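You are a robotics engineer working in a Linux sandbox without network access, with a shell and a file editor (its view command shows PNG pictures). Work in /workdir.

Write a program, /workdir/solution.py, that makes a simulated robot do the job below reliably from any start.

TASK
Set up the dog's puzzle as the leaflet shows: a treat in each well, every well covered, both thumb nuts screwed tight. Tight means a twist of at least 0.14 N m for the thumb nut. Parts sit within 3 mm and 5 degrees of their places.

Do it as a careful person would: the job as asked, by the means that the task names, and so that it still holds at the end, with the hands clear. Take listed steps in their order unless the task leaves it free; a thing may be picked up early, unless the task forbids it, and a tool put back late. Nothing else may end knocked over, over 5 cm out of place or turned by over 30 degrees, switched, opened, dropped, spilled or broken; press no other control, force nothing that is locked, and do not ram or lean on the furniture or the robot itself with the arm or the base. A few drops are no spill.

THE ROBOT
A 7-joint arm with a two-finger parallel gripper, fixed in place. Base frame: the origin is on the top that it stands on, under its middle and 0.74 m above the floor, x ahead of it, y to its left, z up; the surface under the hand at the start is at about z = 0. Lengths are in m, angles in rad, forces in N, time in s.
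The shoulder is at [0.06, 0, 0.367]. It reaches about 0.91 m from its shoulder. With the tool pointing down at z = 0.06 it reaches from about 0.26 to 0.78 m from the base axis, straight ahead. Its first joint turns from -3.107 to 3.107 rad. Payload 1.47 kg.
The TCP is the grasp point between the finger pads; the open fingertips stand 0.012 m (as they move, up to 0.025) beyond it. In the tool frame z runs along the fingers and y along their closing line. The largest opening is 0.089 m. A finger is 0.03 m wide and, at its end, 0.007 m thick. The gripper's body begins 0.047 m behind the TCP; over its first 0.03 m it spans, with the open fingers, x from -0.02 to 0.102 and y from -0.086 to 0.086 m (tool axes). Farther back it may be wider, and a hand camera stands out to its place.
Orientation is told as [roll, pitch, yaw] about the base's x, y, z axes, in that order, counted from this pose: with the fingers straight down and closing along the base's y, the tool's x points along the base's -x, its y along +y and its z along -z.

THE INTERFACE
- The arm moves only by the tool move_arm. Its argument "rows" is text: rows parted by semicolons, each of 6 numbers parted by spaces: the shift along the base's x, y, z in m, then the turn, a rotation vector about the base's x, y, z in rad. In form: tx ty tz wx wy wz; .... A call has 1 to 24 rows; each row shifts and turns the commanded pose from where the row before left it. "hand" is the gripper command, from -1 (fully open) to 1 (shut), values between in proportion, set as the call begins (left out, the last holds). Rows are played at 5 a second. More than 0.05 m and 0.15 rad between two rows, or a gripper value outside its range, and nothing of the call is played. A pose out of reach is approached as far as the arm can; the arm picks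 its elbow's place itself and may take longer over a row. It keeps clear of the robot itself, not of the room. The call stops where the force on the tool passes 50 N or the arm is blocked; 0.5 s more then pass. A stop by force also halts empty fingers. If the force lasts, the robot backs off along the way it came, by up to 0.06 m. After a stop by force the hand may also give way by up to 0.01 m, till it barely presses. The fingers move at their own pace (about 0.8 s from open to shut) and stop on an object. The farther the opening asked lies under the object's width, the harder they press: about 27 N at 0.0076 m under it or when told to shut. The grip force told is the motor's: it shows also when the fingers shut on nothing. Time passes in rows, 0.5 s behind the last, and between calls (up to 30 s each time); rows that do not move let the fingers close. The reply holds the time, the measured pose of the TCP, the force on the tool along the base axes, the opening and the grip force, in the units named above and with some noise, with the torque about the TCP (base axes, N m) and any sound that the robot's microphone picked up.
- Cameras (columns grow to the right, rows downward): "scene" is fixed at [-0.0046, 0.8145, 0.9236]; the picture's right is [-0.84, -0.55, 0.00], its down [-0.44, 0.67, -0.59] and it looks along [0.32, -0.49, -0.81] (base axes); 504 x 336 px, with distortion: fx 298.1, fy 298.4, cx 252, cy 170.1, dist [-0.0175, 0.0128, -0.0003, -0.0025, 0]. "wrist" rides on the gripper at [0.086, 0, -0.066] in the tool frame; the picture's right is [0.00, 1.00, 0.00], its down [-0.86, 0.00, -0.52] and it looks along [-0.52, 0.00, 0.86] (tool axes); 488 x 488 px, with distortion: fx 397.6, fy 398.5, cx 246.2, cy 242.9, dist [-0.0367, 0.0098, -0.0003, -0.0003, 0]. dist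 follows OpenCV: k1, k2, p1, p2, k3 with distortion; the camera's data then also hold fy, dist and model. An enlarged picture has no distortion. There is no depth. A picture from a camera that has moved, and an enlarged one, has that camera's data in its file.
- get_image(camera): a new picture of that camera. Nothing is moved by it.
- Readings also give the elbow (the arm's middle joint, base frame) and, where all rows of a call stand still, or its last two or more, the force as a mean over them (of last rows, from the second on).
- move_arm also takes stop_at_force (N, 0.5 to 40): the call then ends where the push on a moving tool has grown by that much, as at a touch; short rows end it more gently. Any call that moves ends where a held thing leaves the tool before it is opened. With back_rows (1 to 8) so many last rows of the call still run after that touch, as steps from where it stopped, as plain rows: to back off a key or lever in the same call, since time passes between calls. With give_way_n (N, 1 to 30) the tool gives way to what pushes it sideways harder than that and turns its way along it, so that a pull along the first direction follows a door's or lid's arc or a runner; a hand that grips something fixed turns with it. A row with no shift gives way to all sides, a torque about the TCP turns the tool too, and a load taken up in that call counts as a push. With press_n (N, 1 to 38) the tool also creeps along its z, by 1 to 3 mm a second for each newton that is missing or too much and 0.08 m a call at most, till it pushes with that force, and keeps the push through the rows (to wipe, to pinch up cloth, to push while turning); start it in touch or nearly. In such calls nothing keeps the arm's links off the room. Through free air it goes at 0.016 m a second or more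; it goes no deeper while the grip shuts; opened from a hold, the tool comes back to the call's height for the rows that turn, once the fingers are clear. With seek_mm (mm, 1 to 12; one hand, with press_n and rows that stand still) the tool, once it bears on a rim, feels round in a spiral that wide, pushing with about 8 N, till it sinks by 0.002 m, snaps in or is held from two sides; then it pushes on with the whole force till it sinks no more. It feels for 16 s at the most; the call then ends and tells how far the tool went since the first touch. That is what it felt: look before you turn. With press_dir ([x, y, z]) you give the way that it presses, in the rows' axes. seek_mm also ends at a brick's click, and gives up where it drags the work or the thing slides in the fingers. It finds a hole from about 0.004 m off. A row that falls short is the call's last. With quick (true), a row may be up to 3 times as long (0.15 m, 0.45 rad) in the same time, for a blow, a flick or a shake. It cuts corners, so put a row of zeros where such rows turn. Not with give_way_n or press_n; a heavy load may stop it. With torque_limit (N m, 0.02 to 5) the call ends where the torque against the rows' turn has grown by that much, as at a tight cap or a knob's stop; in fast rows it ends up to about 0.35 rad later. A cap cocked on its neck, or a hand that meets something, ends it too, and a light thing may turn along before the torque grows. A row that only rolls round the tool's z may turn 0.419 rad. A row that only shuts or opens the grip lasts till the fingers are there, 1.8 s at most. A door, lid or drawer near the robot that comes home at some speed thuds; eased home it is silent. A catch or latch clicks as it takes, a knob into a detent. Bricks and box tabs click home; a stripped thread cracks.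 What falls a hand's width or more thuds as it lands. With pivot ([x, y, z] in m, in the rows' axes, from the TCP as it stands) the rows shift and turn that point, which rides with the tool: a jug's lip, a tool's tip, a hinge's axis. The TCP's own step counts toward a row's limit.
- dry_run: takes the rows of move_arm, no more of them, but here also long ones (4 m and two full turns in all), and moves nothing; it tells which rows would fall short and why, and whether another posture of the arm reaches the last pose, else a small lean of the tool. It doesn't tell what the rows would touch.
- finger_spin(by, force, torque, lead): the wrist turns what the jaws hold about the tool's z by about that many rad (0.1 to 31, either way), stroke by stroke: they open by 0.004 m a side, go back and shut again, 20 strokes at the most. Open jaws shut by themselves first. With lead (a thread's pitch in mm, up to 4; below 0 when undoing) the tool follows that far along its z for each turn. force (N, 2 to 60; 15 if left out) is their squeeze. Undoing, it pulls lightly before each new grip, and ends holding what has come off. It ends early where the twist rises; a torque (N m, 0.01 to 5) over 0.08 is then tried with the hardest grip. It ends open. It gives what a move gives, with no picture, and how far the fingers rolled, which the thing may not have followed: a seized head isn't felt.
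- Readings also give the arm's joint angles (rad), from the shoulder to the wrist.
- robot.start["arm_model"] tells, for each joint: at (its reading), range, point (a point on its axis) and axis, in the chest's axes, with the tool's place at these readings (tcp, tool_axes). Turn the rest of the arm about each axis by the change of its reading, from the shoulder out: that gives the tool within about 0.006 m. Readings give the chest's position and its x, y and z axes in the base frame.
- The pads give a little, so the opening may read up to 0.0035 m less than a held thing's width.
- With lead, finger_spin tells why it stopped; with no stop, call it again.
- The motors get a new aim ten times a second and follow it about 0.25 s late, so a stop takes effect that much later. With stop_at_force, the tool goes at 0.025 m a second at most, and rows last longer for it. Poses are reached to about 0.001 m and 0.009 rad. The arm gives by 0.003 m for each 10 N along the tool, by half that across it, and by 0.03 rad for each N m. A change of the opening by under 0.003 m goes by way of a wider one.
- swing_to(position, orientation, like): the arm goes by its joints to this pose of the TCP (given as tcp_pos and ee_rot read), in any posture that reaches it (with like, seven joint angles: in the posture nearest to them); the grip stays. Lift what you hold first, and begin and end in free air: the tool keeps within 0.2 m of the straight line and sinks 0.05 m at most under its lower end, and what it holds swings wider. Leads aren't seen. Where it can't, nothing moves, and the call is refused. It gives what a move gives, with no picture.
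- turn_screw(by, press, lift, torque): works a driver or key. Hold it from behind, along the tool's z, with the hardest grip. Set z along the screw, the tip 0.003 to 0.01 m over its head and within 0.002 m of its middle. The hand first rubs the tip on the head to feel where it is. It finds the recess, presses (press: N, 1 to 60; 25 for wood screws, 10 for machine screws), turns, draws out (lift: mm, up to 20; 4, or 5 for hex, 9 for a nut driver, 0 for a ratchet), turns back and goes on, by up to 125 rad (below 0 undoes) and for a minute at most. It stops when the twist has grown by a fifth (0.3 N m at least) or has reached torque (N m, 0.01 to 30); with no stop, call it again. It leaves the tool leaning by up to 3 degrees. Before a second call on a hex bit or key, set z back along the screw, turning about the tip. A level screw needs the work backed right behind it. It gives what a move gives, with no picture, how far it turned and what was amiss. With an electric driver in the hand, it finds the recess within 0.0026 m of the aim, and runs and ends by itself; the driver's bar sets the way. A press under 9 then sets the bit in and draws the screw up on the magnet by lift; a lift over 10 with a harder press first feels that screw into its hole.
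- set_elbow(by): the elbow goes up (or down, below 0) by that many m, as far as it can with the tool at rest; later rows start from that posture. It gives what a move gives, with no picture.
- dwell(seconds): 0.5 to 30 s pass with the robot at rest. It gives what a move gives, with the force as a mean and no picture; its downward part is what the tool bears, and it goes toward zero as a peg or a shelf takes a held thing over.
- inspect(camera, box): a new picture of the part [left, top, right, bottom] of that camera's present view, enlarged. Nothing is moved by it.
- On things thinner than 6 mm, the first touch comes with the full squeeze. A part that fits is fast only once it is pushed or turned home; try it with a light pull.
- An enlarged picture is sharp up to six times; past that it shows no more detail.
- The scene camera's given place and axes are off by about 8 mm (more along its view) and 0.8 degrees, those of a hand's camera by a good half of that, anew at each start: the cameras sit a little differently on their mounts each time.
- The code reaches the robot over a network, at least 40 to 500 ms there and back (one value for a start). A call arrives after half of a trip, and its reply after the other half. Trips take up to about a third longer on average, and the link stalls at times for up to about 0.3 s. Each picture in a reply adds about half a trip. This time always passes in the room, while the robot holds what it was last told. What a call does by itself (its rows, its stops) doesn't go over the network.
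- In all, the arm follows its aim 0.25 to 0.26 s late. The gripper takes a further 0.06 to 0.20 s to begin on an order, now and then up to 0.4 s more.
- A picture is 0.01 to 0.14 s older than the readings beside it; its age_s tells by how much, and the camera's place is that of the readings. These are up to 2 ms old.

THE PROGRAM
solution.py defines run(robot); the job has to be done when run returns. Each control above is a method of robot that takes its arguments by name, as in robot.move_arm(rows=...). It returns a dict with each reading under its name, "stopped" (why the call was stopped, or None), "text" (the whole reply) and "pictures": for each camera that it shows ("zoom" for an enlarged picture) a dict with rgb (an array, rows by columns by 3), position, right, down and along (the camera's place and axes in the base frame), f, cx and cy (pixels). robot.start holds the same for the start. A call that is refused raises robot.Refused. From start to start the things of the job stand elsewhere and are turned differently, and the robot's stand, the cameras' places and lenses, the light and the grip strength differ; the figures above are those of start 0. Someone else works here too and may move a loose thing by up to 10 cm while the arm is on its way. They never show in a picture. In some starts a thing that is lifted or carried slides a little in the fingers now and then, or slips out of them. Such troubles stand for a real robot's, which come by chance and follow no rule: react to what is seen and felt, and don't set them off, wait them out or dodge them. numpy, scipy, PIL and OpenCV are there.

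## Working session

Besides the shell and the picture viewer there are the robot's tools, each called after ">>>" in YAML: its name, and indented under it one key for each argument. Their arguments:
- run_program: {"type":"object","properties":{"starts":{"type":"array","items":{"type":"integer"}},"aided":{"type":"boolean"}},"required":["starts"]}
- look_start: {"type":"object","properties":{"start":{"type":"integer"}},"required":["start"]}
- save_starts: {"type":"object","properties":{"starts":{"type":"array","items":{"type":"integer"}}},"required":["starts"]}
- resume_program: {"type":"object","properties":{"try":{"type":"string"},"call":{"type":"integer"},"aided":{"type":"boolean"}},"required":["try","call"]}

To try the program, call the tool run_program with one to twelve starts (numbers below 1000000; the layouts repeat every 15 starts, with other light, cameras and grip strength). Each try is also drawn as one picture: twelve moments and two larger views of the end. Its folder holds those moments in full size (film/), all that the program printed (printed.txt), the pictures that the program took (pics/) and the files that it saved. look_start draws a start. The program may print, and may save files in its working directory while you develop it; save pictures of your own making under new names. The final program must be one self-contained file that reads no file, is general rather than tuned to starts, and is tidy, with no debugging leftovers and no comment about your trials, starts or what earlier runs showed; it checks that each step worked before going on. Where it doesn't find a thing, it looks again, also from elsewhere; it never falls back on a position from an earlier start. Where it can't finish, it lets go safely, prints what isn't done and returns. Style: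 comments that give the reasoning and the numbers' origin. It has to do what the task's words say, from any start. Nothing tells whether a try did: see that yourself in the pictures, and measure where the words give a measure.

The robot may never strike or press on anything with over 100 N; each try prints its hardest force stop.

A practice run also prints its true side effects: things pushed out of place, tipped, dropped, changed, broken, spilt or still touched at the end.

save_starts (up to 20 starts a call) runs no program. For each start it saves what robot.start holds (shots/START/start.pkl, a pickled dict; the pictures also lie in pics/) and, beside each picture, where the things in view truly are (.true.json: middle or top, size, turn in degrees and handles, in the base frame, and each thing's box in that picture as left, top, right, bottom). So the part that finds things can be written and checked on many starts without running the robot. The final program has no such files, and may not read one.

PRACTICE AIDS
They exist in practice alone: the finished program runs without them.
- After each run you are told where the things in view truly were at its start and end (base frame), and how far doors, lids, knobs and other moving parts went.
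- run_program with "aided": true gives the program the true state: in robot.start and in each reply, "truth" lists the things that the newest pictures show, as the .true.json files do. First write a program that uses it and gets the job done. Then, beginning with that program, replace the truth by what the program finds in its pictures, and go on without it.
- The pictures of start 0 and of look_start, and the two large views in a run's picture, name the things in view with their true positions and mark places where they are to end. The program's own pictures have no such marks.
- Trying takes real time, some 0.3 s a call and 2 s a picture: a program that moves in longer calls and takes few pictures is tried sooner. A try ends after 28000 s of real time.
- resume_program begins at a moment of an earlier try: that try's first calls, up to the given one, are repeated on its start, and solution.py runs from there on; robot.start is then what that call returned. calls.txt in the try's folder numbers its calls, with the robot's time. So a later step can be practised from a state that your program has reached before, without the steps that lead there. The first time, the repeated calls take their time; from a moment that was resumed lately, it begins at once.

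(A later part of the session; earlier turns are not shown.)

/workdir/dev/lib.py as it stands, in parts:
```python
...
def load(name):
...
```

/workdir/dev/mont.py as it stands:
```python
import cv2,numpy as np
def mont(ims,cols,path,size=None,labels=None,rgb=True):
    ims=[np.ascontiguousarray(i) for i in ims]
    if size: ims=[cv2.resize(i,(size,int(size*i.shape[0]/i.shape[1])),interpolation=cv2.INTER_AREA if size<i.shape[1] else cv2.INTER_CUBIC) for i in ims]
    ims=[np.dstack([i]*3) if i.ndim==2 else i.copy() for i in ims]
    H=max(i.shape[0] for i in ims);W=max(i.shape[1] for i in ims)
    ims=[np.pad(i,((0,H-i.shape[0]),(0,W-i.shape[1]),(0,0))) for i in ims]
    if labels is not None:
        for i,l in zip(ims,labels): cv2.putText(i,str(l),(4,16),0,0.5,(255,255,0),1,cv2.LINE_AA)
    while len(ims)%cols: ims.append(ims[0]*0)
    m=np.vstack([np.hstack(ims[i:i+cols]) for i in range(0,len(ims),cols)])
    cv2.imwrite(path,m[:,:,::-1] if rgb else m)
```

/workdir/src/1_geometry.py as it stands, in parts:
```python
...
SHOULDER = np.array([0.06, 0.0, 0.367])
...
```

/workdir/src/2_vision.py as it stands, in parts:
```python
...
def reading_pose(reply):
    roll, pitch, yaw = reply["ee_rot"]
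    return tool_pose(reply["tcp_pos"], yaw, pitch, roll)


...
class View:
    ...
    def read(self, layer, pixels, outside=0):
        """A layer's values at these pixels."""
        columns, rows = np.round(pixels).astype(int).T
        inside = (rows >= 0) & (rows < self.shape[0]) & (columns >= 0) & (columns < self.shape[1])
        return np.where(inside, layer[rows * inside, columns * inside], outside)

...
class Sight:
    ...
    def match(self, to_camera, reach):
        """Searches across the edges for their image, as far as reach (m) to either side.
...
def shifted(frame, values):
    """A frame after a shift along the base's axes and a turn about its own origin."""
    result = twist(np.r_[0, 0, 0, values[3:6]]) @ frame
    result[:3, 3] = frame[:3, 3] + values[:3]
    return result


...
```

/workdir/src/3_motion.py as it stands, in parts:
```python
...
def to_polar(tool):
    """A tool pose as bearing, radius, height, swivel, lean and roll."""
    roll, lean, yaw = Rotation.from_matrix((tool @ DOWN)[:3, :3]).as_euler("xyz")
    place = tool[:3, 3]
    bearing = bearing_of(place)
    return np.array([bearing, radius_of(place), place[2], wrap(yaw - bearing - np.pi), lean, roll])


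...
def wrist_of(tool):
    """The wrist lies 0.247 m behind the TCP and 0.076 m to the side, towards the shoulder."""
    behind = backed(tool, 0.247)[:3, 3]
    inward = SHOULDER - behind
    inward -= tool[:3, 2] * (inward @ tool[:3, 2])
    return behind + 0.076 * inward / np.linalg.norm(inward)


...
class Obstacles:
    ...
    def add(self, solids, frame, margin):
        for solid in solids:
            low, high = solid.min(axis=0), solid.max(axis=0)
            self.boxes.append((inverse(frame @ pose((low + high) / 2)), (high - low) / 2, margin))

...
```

View /workdir/my/show.png

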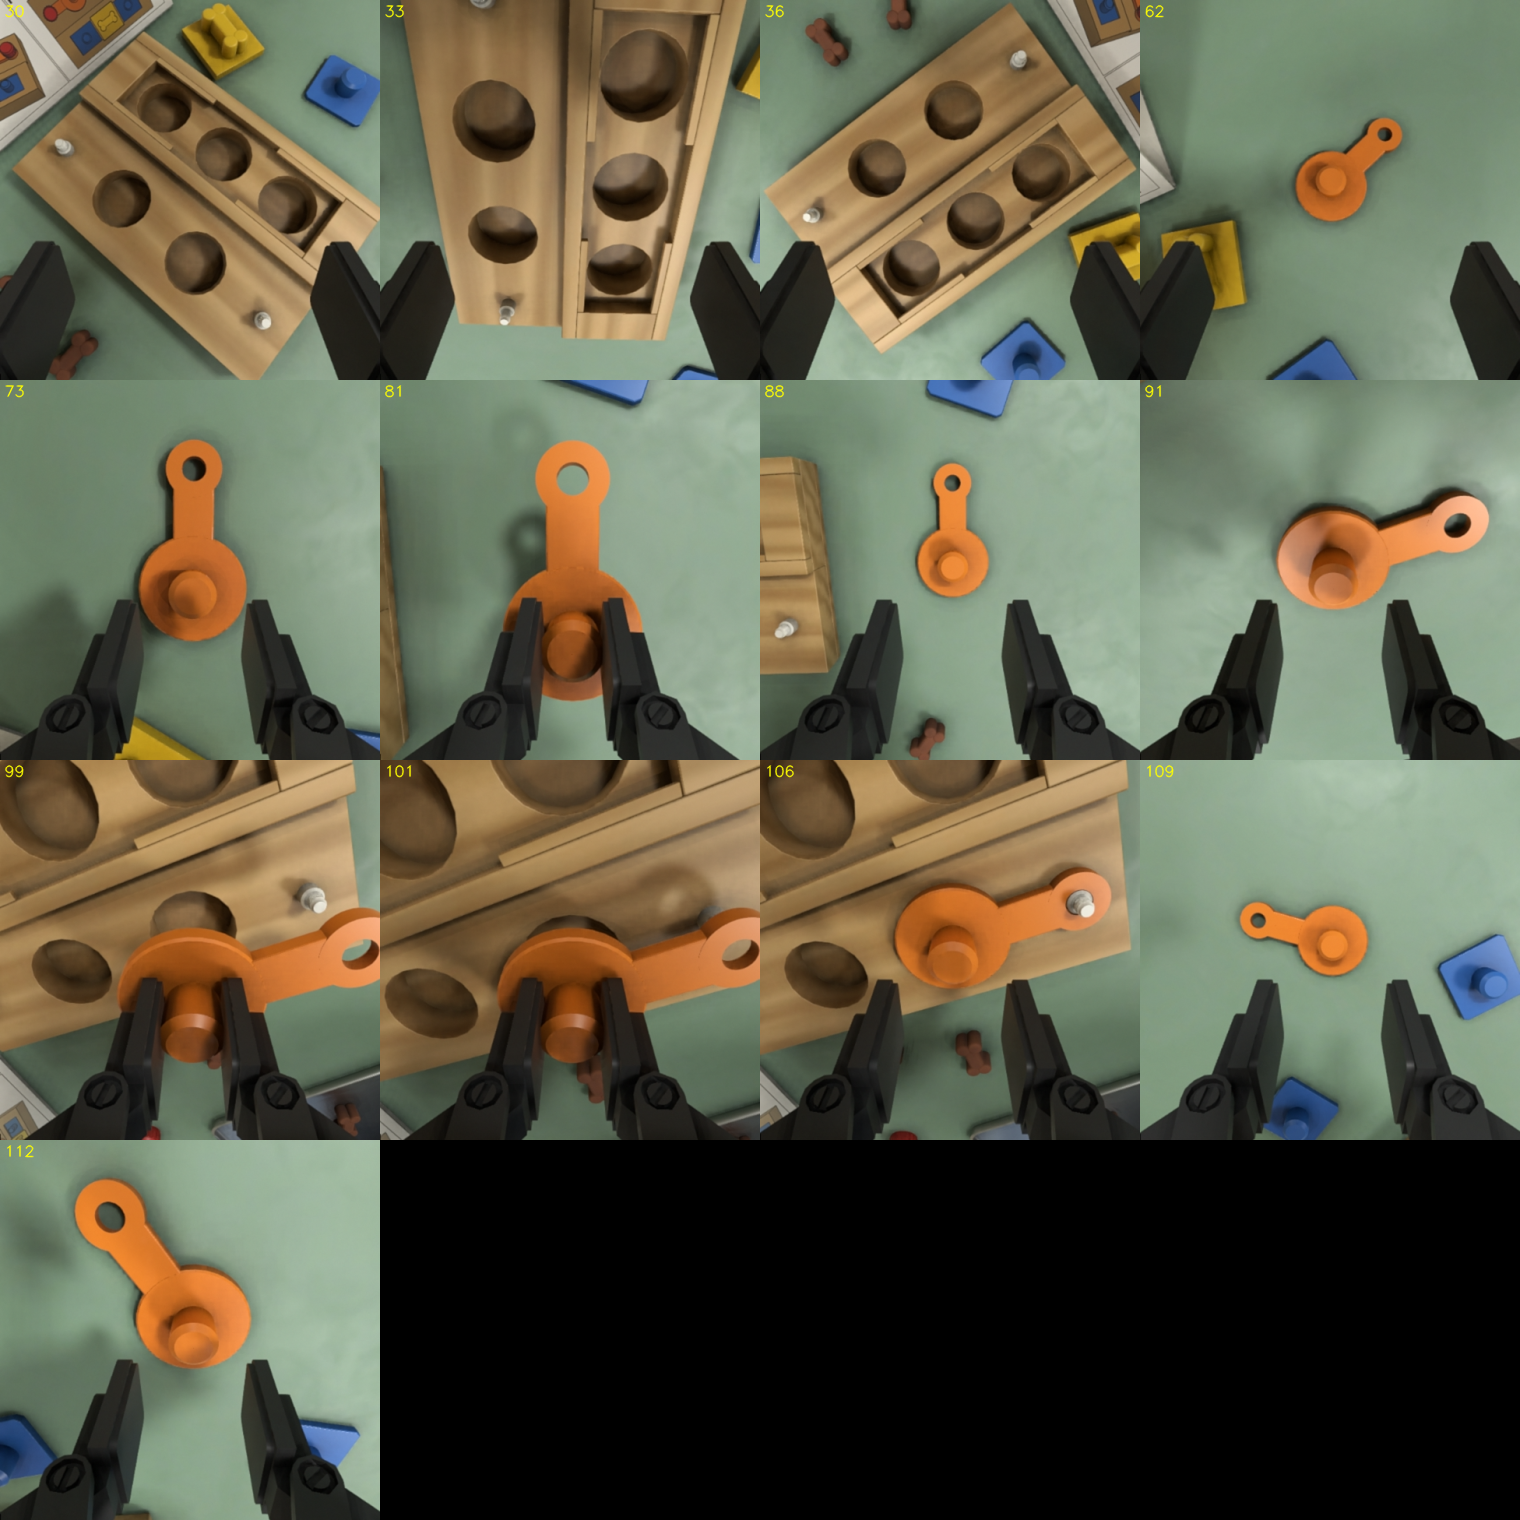

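```bash
cd /workdir; cat > dev/t_reach.py <<'EOF'
exec(open('/workdir/dev/lib.py').read())
import re
np.set_printoptions(precision=2,suppress=True,linewidth=200)
ok=[];bad=[]
for name in sys.argv[1:]:
  for path in glob.glob(f'runs/{name}*/log.pkl'):
    L=pickle.load(open(path,'rb')); last=L['start']
    for e in L['log']:
        r=e['reply']
        if 'tcp_pos' in r: last=r
        if e['call']=='dry_run':
            T=reading_pose(last); P=[]
            for row in e['args']['rows'].split(';'):
                T=shifted(T,np.array(row.split(),float)); P.append(T)
            m=re.match(r'would fall short: row ([\d, ]+) \(row \d+: ([^;)]*)',r['text'])
            first=int(m[1].split(',')[0])-1 if m else len(P)
            ok+=[(np.linalg.norm(wrist_of(T)-SHOULDER),*to_polar(T)) for T in P[:first]]
            if m: bad.append((m[2],round(np.linalg.norm(wrist_of(P[first])-SHOULDER),3),to_polar(P[first]),r['text'].split(m[2])[1][:40],last['joint angles'][4:]))
ok=np.array(ok); print(ok[np.argsort(-ok[:,0])[:8]])
seen=set()
for b in sorted(bad,key=lambda b:b[:2]):
    if b[:2] not in seen: print(*b); seen.add(b[:2])
EOF
python3 dev/t_reach.py 021 020 017 016
```

```text
[[ 0.63  1.34  0.7   0.03  0.49 -0.   -0.  ]
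 [ 0.63  1.09  0.77  0.03 -0.04  0.3   0.  ]
 [ 0.63  1.34  0.7   0.08  0.49 -0.   -0.  ]
 [ 0.63  1.34  0.7   0.09  0.5   0.    0.  ]
 [ 0.63  1.34  0.7   0.11  0.5   0.    0.  ]
 [ 0.63  1.34  0.7   0.12  0.5   0.    0.  ]
 [ 0.62  0.6   0.78  0.04 -0.29  0.45  0.  ]
 [ 0.62  1.33  0.7   0.12  0.5   0.    0.  ]]
joint 6 at its end (1 is at the shoulder 0.502 [0.66 0.58 0.19 1.45 0.47 0.  ] ); short by 0.008 m and 0.052 rad; anoth [-2.639, -1.511, 0.965]
joint 6 at its end (1 is at the shoulder 0.504 [ 0.66  0.55  0.19  1.69  0.53 -0.  ] ); short by 0.005 m and 0.017 rad; anoth [-2.639, -1.511, 0.965]
joint 6 at its end (1 is at the shoulder 0.506 [ 0.66  0.55  0.19  1.67  0.51 -0.  ] ); short by 0.012 m and 0.07 rad; anothe [-2.639, -1.511, 0.965]
joint 6 at its end (1 is at the shoulder 0.508 [0.67 0.56 0.19 1.67 0.48 0.  ] ); short by 0.017 m and 0.087 rad; anoth [-2.639, -1.511, 0.965]
joint 7 at its end (1 is at the shoulder 0.49 [ 0.61  0.64  0.17 -0.51  0.35  0.  ] ); short by 0.023 m and 0.0 rad; another [-2.639, -1.511, 0.965]
the arm is stretched 0.503 [ 0.56  0.63  0.17  1.04  0.55 -0.  ] ; short by 0.003 m and 0.0 rad; another  [-2.639, -1.511, 0.965]
the arm is stretched 0.504 [ 0.52  0.64  0.16  1.08  0.75 -0.  ] ; short by 0.004 m and 0.0 rad; another  [-2.639, -1.511, 0.965]
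the arm is stretched 0.514 [ 0.6   0.67  0.17 -0.    0.35  0.  ] ; short by 0.009 m and 0.0 rad; another  [-2.639, -1.511, 0.965]
the arm is stretched 0.521 [ 0.62  0.71  0.17  0.31  0.54 -0.  ] ; short by 0.008 m and 0.052 rad; anothe [-2.639, -1.511, 0.965]
the arm is stretched 0.525 [0.6  0.67 0.17 0.5  0.35 0.  ] ; short by 0.023 m and 0.0 rad; another  [-2.639, -1.511, 0.965]
the arm is stretched 0.528 [ 0.6   0.7   0.12 -0.03  0.45  0.  ] ; short by 0.009 m and 0.0 rad; another  [-1.993, -0.913, 1.936]
the arm is stretched 0.531 [0.56 0.73 0.15 0.46 0.71 0.  ] ; short by 0.008 m and 0.07 rad; another [-1.993, -0.913, 1.936]
the arm is stretched 0.534 [0.6  0.7  0.1  0.24 0.45 0.  ] ; short by 0.013 m and 0.0 rad; another  [-1.993, -0.913, 1.936]
the arm is stretched 0.535 [0.57 0.74 0.15 0.3  0.66 0.  ] ; short by 0.005 m and 0.052 rad; anothe [-1.993, -0.913, 1.936]
the arm is stretched 0.54 [0.57 0.73 0.15 0.47 0.67 0.  ] ; short by 0.014 m and 0.07 rad; another [-1.993, -0.913, 1.936]
the arm is stretched 0.541 [ 0.6   0.73  0.17 -0.    0.55 -0.  ] ; short by 0.021 m and 0.0 rad; another  [-2.639, -1.511, 0.965]
the arm would meet the robot's body 0.161 [ 1.22  0.26  0.15  0.27  0.12 -0.  ] ; short by 0.006 m and 0.087 rad; no cle [-1.318, 1.185, 0.248]
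the arm would meet the robot's body 0.162 [ 1.22  0.26  0.16  0.17  0.11 -0.  ] ; short by 0.004 m and 0.105 rad; no cle [-1.318, 1.185, 0.248]
the arm would meet the robot's body 0.181 [1.61 0.3  0.13 0.43 0.19 0.  ] ; short by 0.005 m and 0.105 rad; anothe [-1.318, 0.674, 1.59]
the arm would meet the robot's body 0.194 [ 1.18  0.25  0.03 -0.91  0.   -0.  ] ; short by 0.018 m and 0.0 rad; no clear [-1.318, 1.185, 0.248]
```

```bash
cd /workdir; python3 - <<'EOF'
exec(open('/workdir/dev/lib.py').read())
np.set_printoptions(precision=2,suppress=True,linewidth=200)
for name,lim in (('021',120),('020',48)):
    L=pickle.load(open(glob.glob(f'runs/{name}*/log.pkl')[0],'rb')); prev=None
    for e in L['log'][14:lim]:
        r=e['reply']
        if 'tcp_pos' in r and e['stack'][1]=='travel': print(e['n'],e['stack'][2],to_polar(reading_pose(r)),np.array(r['joint angles']))
    print()
print(L['start']['arm_model'])
EOF
grep -h -i "refus" runs/011*/printed.txt | cut -c1-400 | sort | uniq -c
```

```text
16 survey [-1.5   0.39  0.5   0.    0.58 -0.  ] [-0.92 -0.81 -0.39  2.38 -0.48  0.99  0.38]
19 look_at [ 0.05  0.45  0.41 -0.    0.56 -0.  ] [ 0.1  -0.48 -0.05  2.47 -0.04  0.59  0.03]
20 look_at [ 0.73  0.48  0.37 -0.    0.54  0.  ] [ 0.52 -0.33  0.21  2.46  0.13  0.47 -0.09]
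23 look_at [ 0.72  0.51  0.23 -1.78  0.3   0.  ] [ 0.28  0.38  0.61  1.9  -0.56  1.11  2.23]
26 look_at [ 0.71  0.53  0.14 -0.87 -0.    0.  ] [ 0.04  0.61  0.72  1.98 -0.57  0.77  1.25]
29 look_at [0.74 0.44 0.18 0.   0.8  0.01] [-0.28  0.11  0.98  2.54 -3.    0.26  2.91]
32 look_at [0.75 0.52 0.14 0.89 0.1  0.  ] [ 0.85  0.87 -0.27  1.34 -2.78 -0.93  1.97]
35 look_at [ 0.68  0.52  0.19  1.86  0.5  -0.  ] [ 0.49  1.19 -0.07  0.71 -2.64 -1.51  0.96]
60 look_at [0.56 0.72 0.16 0.55 0.75 0.  ] [ 0.43  1.38 -0.42  0.49 -2.   -0.91  1.93]
61 look_at [0.56 0.72 0.16 0.55 0.75 0.  ] [ 0.43  1.38 -0.42  0.49 -1.99 -0.91  1.94]
71 pick [ 0.61  0.77  0.08 -0.3   0.45  0.  ] [ 0.49  1.16  0.22  1.12 -0.63  0.51  0.72]
72 pick [ 0.61  0.77  0.08 -0.3   0.45  0.  ] [ 0.49  1.16  0.21  1.12 -0.64  0.5   0.73]
79 set_down [ 0.27  0.39  0.09 -0.27  0.45 -0.  ] [ 1.33  0.74 -1.15  2.71 -0.91 -0.61  1.38]
80 set_down [ 0.27  0.39  0.09 -0.27  0.45 -0.  ] [ 1.33  0.73 -1.15  2.71 -0.91 -0.61  1.38]
87 look_at [ 0.27  0.39  0.17 -0.28  0.35 -0.  ] [ 1.08 -0.11 -0.93  2.75 -0.9   0.18  1.02]
90 pick [0.27 0.4  0.08 0.94 0.   0.  ] [ 0.92  0.39 -0.57  2.48  0.58  0.38 -1.37]
97 bring [ 0.73  0.45  0.12 -1.07  0.    0.  ] [ 1.6   0.49 -0.84  2.28  0.65  0.62  0.61]
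98 bring [ 0.73  0.45  0.12 -1.07  0.    0.  ] [ 1.6   0.49 -0.84  2.28  0.65  0.62  0.61]
108 look_at [ 0.24  0.67  0.18 -1.07  0.35  0.  ] [ 0.98  1.03 -0.95  1.44  0.59  0.88  0.86]
111 pick [ 0.23  0.67  0.08 -0.36 -0.    0.  ] [ 0.58  1.13 -0.59  1.16  0.63  1.03  0.07]
118 bring [ 0.23  0.67  0.08 -0.36  0.   -0.  ] [ 0.57  1.12 -0.57  1.18  0.62  1.01  0.07]

16 survey [ 1.5   0.39  0.5  -0.    0.58  0.  ] [ 1.52 -0.73 -0.01  2.4  -0.02  0.9   0.02]
19 look_at [ 0.88  0.34  0.37  0.    0.55 -0.  ] [ 1.06 -0.92 -0.18  2.83 -0.25  0.68  0.18]
22 look_at [ 0.86  0.38  0.23 -1.78  0.3   0.  ] [ 0.41 -0.1   0.58  2.42 -0.28  0.92  2.09]
25 look_at [ 0.85  0.4   0.14 -0.87 -0.   -0.  ] [ 0.34  0.15  0.49  2.52 -0.14  0.49  0.97]
28 look_at [ 1.07  0.35  0.18 -1.19  0.8  -0.  ] [ 0.74  0.    0.73  2.66 -1.14  0.92  2.52]
31 look_at [0.89 0.39 0.14 0.88 0.1  0.  ] [-0.67  0.94  1.45  2.49 -1.23  0.91 -0.09]
32 look_at [0.89 0.39 0.14 0.88 0.1  0.  ] [-0.67  0.94  1.45  2.49 -1.23  0.91 -0.09]
35 look_at [0.8  0.39 0.19 1.88 0.5  0.  ] [-0.81  1.32  1.57  2.25 -0.88  1.28 -1.37]
38 look_at [ 0.48  0.46  0.17  1.52  0.35 -0.  ] [-0.98  1.2   1.47  2.18 -1.01  1.07 -0.98]
41 pick [ 0.5   0.46  0.08  0.98  0.   -0.  ] [-0.66  1.03  1.19  2.16 -1.27  0.99 -0.17]
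48 bring [ 0.98  0.36  0.12  0.6   0.   -0.  ] [-0.55  0.89  1.41  2.55 -1.25  0.94  0.26]

{'at': [1.42401, -0.72658, -1.32121, 2.33281, -0.77772, 1.16204, -2.58728], 'range': [[-3.05433, 3.05433], [-2.02458, 2.05949], [-3.05433, 3.05433], [-0.05236, 3.15905], [-3.05433, 3.05433], [-1.65806, 3.10669], [-3.05433, 3.05433]], 'point': [[0.06, 0.0, 0.0], [0.06, 0.0, 0.0], [0.0316, -0.1925, 0.2191], [0.0833, -0.1904, 0.2277], [0.3978, -0.0595, 0.1423], [0.3978, -0.0595, 0.1423], [0.4624, -0.0195, 0.0453]], 'axis': [[0.0, 0.0, 1.0], [-0.9893, 0.1462, 0.0], [-0.0971, -0.6571, 0.7475], [-0.1385, 0.7527, 0.6437], [0.7801, 0.4833, -0.3973], [-0.5268, 0.85, -0.0002], [0.0003, -0.0001, -1.0]], 'slides': [False, False, False, False, False, False, False], 'tcp': [0.4624, -0.0195, -0.1045], 'tool_axes': [[-1.0, -0.0004, -0.0003], [-0.0004, 1.0, -0.0001], [0.0003, -0.0001, -1.0]]}
      2 REFUSED it found no way there; nothing moved
      8 Refused: it found no way there; nothing moved
```

```bash
cd /workdir && ls && wc -l src/*.py dev/*.py && cat mk.sh && cat src/1_geometry.py
```

```text
__pycache__
dev
mk.sh
my
pics
runs
shots
solution.py
src
start0
   294 src/1_geometry.py
   411 src/2_vision.py
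   244 src/3_motion.py
   272 src/4_scene.py
   378 src/5_job.py
    59 dev/ba_board.py
    58 dev/ba_parts.py
    21 dev/col.py
    27 dev/e1.py
    29 dev/e2.py
    22 dev/e3.py
    25 dev/e4.py
    27 dev/e5.py
    16 dev/e6.py
    10 dev/e7.py
    11 dev/e8.py
    24 dev/geo.py
    33 dev/hooks.py
    21 dev/kin.py
    28 dev/lib.py
    45 dev/lib0.py
    12 dev/mont.py
    22 dev/obst.py
    32 dev/show.py
     3 dev/skip.py
     9 dev/sub.py
    30 dev/t_cal.py
    22 dev/t_mount.py
    22 dev/t_reach.py
    28 dev/t_survey.py
  2235 total
#!/bin/bash
cd /workdir
if [ "$1" = dev ]; then cat src/*.py $2 dev/hooks.py > solution.py; else cat src/*.py | grep -v '^ *note(' > solution.py; fi
python3 -m py_compile solution.py
"""Sets up the dog's puzzle in the order of its leaflet.

The leaflet's steps: a treat into each of the five wells; a slider in at the middle of the
channel and along to the left; the other one along to the right; the bone block between them;
a swing cover onto each stud; a thumb nut onto each stud, screwed tight.

Everything is found with the hand's camera, by fitting models of the parts to its pictures.
Lengths are in m, angles in rad and forces in N; a pose is a 4 x 4 matrix.
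"""
import itertools
from dataclasses import dataclass

import cv2
import numpy as np
from scipy import ndimage
from scipy.spatial.transform import Rotation


class Setback(Exception):
    """A step did not work; it can be tried again."""


class Stuck(Exception):
    """The job cannot be taken further."""


# ------------------------------------------------------------------------------------ poses

def pose(place=(0, 0, 0), yaw=0.0, lean=0.0, roll=0.0):
    result = np.eye(4)
    result[:3, :3] = Rotation.from_euler("xyz", [roll, lean, yaw]).as_matrix()
    result[:3, 3] = place
    return result


DOWN = np.diag([-1.0, 1.0, -1.0, 1.0])  # the tool's axes when ee_rot reads zero


def tool_pose(place, yaw, lean=0.0, roll=0.0):
    """The lean is about the fingers' closing line; above zero it raises the camera's side."""
    return pose(place, yaw, lean, roll) @ DOWN


def twist(six):
    """The pose made of a shift and a rotation vector."""
    result = pose(six[:3])
    result[:3, :3] = Rotation.from_rotvec(six[3:]).as_matrix()
    return result


def inverse(frame):
    return np.linalg.inv(frame)


def moved(frame, points):
    return np.asarray(points) @ frame[:3, :3].T + frame[:3, 3]


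def raised(frame, height):
    return pose((0, 0, height)) @ frame


def backed(tool, distance):
    """The tool pose drawn back along its fingers."""
    return tool @ pose((0, 0, -distance))


def turn_between(first, second):
    return Rotation.from_matrix(second[:3, :3] @ first[:3, :3].T).as_rotvec()


def apart(first, second):
    """The horizontal distance between two poses."""
    return np.linalg.norm(first[:2, 3] - second[:2, 3])


def yaw_of(frame):
    return np.arctan2(frame[1, 0], frame[0, 0])


def tilt_of(frame):
    return np.arccos(np.clip(frame[2, 2], -1, 1))


def wrap(angle, period=2 * np.pi):
    return (angle + period / 2) % period - period / 2


# ----------------------------------------------------------------------------------- shapes
# The sizes of the board, the parts and the leaflet were measured in enlarged pictures taken
# from several sides. A solid is the convex hull of its corners.

def disc(radius, z, x=0.0, y=0.0, corners=32):
    angles = np.linspace(0, 2 * np.pi, corners, endpoint=False)
    return np.c_[x + radius * np.cos(angles), y + radius * np.sin(angles), np.full(corners, z)]


def turned(profile, x=0.0, y=0.0, corners=32):
    """A round solid from its (radius, height) pairs."""
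    return np.vstack([disc(radius, z, x, y, corners) for radius, z in profile])


def cuboid(xs, ys, zs):
    return np.array(list(itertools.product(xs, ys, zs)), float)


def knob(foot, top):
    return turned([(0.012, foot), (0.012, top - 0.004), (0.009, top)])


def bone(half_length, half_width, radius, waist, foot, top):
    """A bar with two round lobes at either end."""
    profile = [(radius, foot), (radius, top - 0.002), (radius - 0.002, top)]
    return [cuboid((-half_length, half_length), (-waist, waist), (foot, top - 0.001))] + [
        turned(profile, i * half_length, j * half_width, 16) for i in (-1, 1) for j in (-1, 1)]


@dataclass(eq=False)
class Kind:
    """A kind of part. Its frame lies in the middle of its foot, under the place to grip."""
    name: str
    base: list        # solids that the fingers stay above
    handle: list      # solids that the fingers take
    round: bool       # whether the handle can be taken from any side
    symmetry: float   # the turn after which it looks the same; 0 for any turn
    tip: float        # the fingertips' height over its foot when it is taken for fitting
    hue: tuple        # in degrees, once the picture is balanced on the table's green
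    saturation: float  # the least

    def __post_init__(self):
        self.solids = self.base + self.handle
        self.corners = np.vstack(self.solids)
        self.height = self.corners[:, 2].max()
        self.handle_foot = min(solid[:, 2].min() for solid in self.handle)

    def width(self, direction):
        """The handle's width along a direction given in the part's own frame."""
        return np.ptp(np.vstack(self.handle) @ direction)


# A treat is taken by its upper half, so that it hangs into the well before it is let go.
TREAT = Kind("treat", [], bone(0.0133, 0.0049, 0.0056, 0.0057, 0, 0.016),
             False, np.pi, 0.007, (11, 30), 0.36)
# On the slider and the block the fingertips stay over the channel's lips, 10.6 mm high.
SLIDER = Kind("slider", [np.vstack([cuboid((-0.031, 0.031), (-0.0265, 0.0265), (0, 0.0045)),
                                    cuboid((-0.0275, 0.0275), (-0.030, 0.030), (0, 0.0045))])],
              [knob(0.0045, 0.027)], True, np.pi, 0.0125, (195, 240), 0.25)
BLOCK = Kind("bone block", [cuboid((-0.033, 0.033), (-0.030, 0.030), (0, 0.009))],
             bone(0.019, 0.006, 0.0066, 0.007, 0.009, 0.031), False, np.pi, 0.014, (42, 58), 0.6)
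COVER_ARM = 0.065  # from the cover's knob to its eye
COVER = Kind("swing cover", [turned([(0.030, 0), (0.030, 0.007)]),
                             turned([(0.015, 0), (0.015, 0.007)], COVER_ARM),
                             cuboid((0.025, 0.058), (-0.011, 0.011), (0, 0.007))],
             [knob(0.007, 0.029)], True, 2 * np.pi, 0.011, (17, 33), 0.42)
NUT = Kind("thumb nut", [], [turned([(0.015, 0), (0.015, 0.014), (0.013, 0.016)])],
           True, 0, 0.003, (-15, 12), 0.36)
KINDS = (TREAT, SLIDER, BLOCK, COVER, NUT)


@dataclass(eq=False)
class Thing:
    kind: Kind
    pose: np.ndarray
    match: float = 1.0  # how well its model covered its patch of colour, 0 to 1


# The board's frame is on the table under its middle: x runs along the channel, to the right as
# the leaflet draws it, and y towards the studs.
BOARD_X, BOARD_Y = 0.130, 0.085
DECK = 0.0315        # the level of the wells' rims, on which all covers lie
RAIL = 0.0421        # the top of the channel's rails and lips
RAIL_BACK = -0.001   # where the rails' half of the board ends
CHANNEL_Y, CHANNEL_END, CHANNEL_HALF = -0.043, 0.100, 0.031
LIP_START, LIP_HALF = 0.034, 0.0257
WELL_RADIUS, WELL_FLOOR = 0.0243, 0.009
WELLS = [(-0.068, CHANNEL_Y), (0.0, CHANNEL_Y), (0.068, CHANNEL_Y), (-0.040, 0.042), (0.040, 0.042)]
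STUDS = [(-0.105, 0.042), (0.105, 0.042)]
STUD_SHOULDER, STUD_TOP = 0.041, 0.0498

BOARD_SOLIDS = [
    cuboid((-BOARD_X, BOARD_X), (-BOARD_Y, BOARD_Y), (0, DECK)),
    cuboid((-BOARD_X, BOARD_X), (-BOARD_Y, CHANNEL_Y - LIP_HALF), (DECK, RAIL)),
    cuboid((-BOARD_X, BOARD_X), (CHANNEL_Y + LIP_HALF, RAIL_BACK), (DECK, RAIL)),
    cuboid((-BOARD_X, -CHANNEL_END), (-BOARD_Y, RAIL_BACK), (DECK, RAIL)),
    cuboid((CHANNEL_END, BOARD_X), (-BOARD_Y, RAIL_BACK), (DECK, RAIL)),
] + [turned([(0.006, DECK), (0.006, STUD_SHOULDER), (0.003, STUD_TOP)], x, y, 8) for x, y in STUDS]


def along_edges(segments, spacing):
    """Points along straight edges, with the edges' directions."""
    points, directions = [], []
    for start, end in np.asarray(segments, float):
        length = np.linalg.norm(end - start)
        count = int(np.ceil(length / spacing))
        points.append(start + np.outer((np.arange(count) + 0.5) / count, end - start))
        directions.append(np.tile((end - start) / length, (count, 1)))
    return np.vstack(points), np.vstack(directions)


def board_edges():
    """The edges that show from above: the wells' rims, the outline and the channel."""
    segments = [((-BOARD_X, y, z), (BOARD_X, y, z))
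                for y, z in ((BOARD_Y, DECK), (RAIL_BACK, RAIL), (-BOARD_Y, RAIL))]
    for x, y in WELLS:
        rim = disc(WELL_RADIUS, DECK, x, y, 48)
        segments += zip(rim, np.roll(rim, -1, axis=0))
    for side in (-1, 1):
        x, end = side * BOARD_X, side * CHANNEL_END
        segments += [((x, 0.012, DECK), (x, BOARD_Y, DECK)),
                     ((x, -BOARD_Y, RAIL), (x, RAIL_BACK, RAIL)),
                     ((end, CHANNEL_Y - LIP_HALF, RAIL), (end, CHANNEL_Y + LIP_HALF, RAIL))]
        segments += [((side * LIP_START, y, RAIL), (end, y, RAIL))
                     for y in (CHANNEL_Y - LIP_HALF, CHANNEL_Y + LIP_HALF)]
    return along_edges(segments, 0.004)


BOARD_EDGES = board_edges()

TRAY_FLOOR, TRAY_RIM = 0.004, 0.010

# The leaflet's frame is in the middle of its front edge on the table, with y to its back. Its
# sheet leans back by 30 degrees over a flat foot; LEAFLET_SHEET has y up the sheet.
LEAFLET_HALF, LEAFLET_LENGTH, LEAFLET_DEPTH = 0.210, 0.306, 0.193
LEAFLET_SHEET = pose(roll=np.radians(60))
# In tiles, so that the sheet can be drawn into a picture even when it reaches behind the camera.
LEAFLET_TILES = [cuboid((x, x + LEAFLET_HALF / 2), (y, y + LEAFLET_LENGTH / 4), (-0.004, 0))
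                 for x in LEAFLET_HALF * np.arange(-1, 1, 0.5)
                 for y in LEAFLET_LENGTH * np.arange(0, 1, 0.25)]
LEAFLET_BACKING = [
    cuboid((-LEAFLET_HALF, LEAFLET_HALF), (0, LEAFLET_DEPTH), (0, 0.006)),  # its foot
    cuboid((-1.5, 1.5), (LEAFLET_DEPTH + 0.01, 1.0), (0, 2.0)),  # the wall that it stands before
]


@dataclass(eq=False)
class Slot:
    """A place on the board, in its frame, where the leaflet wants a part."""
    name: str
    kind: Kind
    pose: np.ndarray
    filled: bool = False


def leaflet_steps():
    sides = (("left", -1), ("right", 1))
    names = ("front left", "front middle", "front right", "back left", "back right")
    return ([Slot(f"treat in the {name} well", TREAT, pose((x, y, WELL_FLOOR)))
             for name, (x, y) in zip(names, WELLS)]
            + [Slot(f"{name} slider", SLIDER, pose((*WELLS[1 + side], DECK))) for name, side in sides]
            + [Slot("bone block", BLOCK, pose((*WELLS[1], DECK)))]
            + [Slot(f"{name} swing cover", COVER, pose((*well, DECK), np.pi * (side < 0)))
               for (name, side), well in zip(sides, WELLS[3:])]
            + [Slot(f"{name} thumb nut", NUT, pose((*stud, STUD_SHOULDER)))
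               for (name, _), stud in zip(sides, STUDS)])


# ------------------------------------------------------------------------------ robot's shape
SHOULDER = np.array([0.06, 0.0, 0.367])
FULL_GAP = 0.0888
FINGER_HALF = 0.015
CAMERA_PLACE = np.array([0.086, 0.0, -0.066])  # in the tool's frame
CAMERA_AXIS = np.array([-0.5176, 0.0, 0.8557])
STRAIGHT_DOWN = 0.544  # the lean at which the camera looks straight down


def tip_reach(gap):
    """How far the fingertips stand beyond the TCP, as felt by touching the table."""
    return np.interp(gap, [0, 0.022, 0.034, 0.045, 0.067, FULL_GAP],
                     [0.0246, 0.0252, 0.0247, 0.0238, 0.0196, 0.0123])


def finger_solids(gap):
    """Both fingers in the tool's frame: the thin end, the thick part and the links."""
    tip, half = tip_reach(gap), gap / 2
    steps = ((0.007, tip - 0.017, tip), (0.016, -0.030, tip - 0.017),
             (0.026, -0.047, -0.030), (0.042, -0.090, -0.047))
    return [cuboid((-FINGER_HALF, FINGER_HALF), (side * half, side * (half + thick)), (top, end))
            for side in (-1, 1) for thick, top, end in steps]


HAND_SOLIDS = [
    cuboid((-0.021, 0.021), (-0.052, 0.052), (-0.080, -0.047)),  # the body's front
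    cuboid((-0.036, 0.036), (-0.052, 0.052), (-0.135, -0.080)),  # the body's back
    cuboid((-0.064, -0.036), (-0.020, 0.020), (-0.135, -0.078)),  # the box on its side
    cuboid((0.066, 0.104), (-0.014, 0.014), (-0.088, -0.047)),  # the camera
    cuboid((0.036, 0.075), (-0.006, 0.006), (-0.115, -0.075)),  # the camera's stalk
]
STAND_SOLIDS = [
    cuboid((-0.155, 0.130), (-0.130, 0.225), (0.070, 0.100)),  # the plate under the arm
    cuboid((-0.105, 0.105), (-0.105, 0.105), (0.0, 0.070)),  # its foot
    cuboid((0.0, 0.120), (-0.060, 0.060), (0.100, 0.430)),  # the arm's column
    cuboid((-0.165, -0.075), (0.125, 0.215), (0.100, 1.5)),  # the mast
]
```

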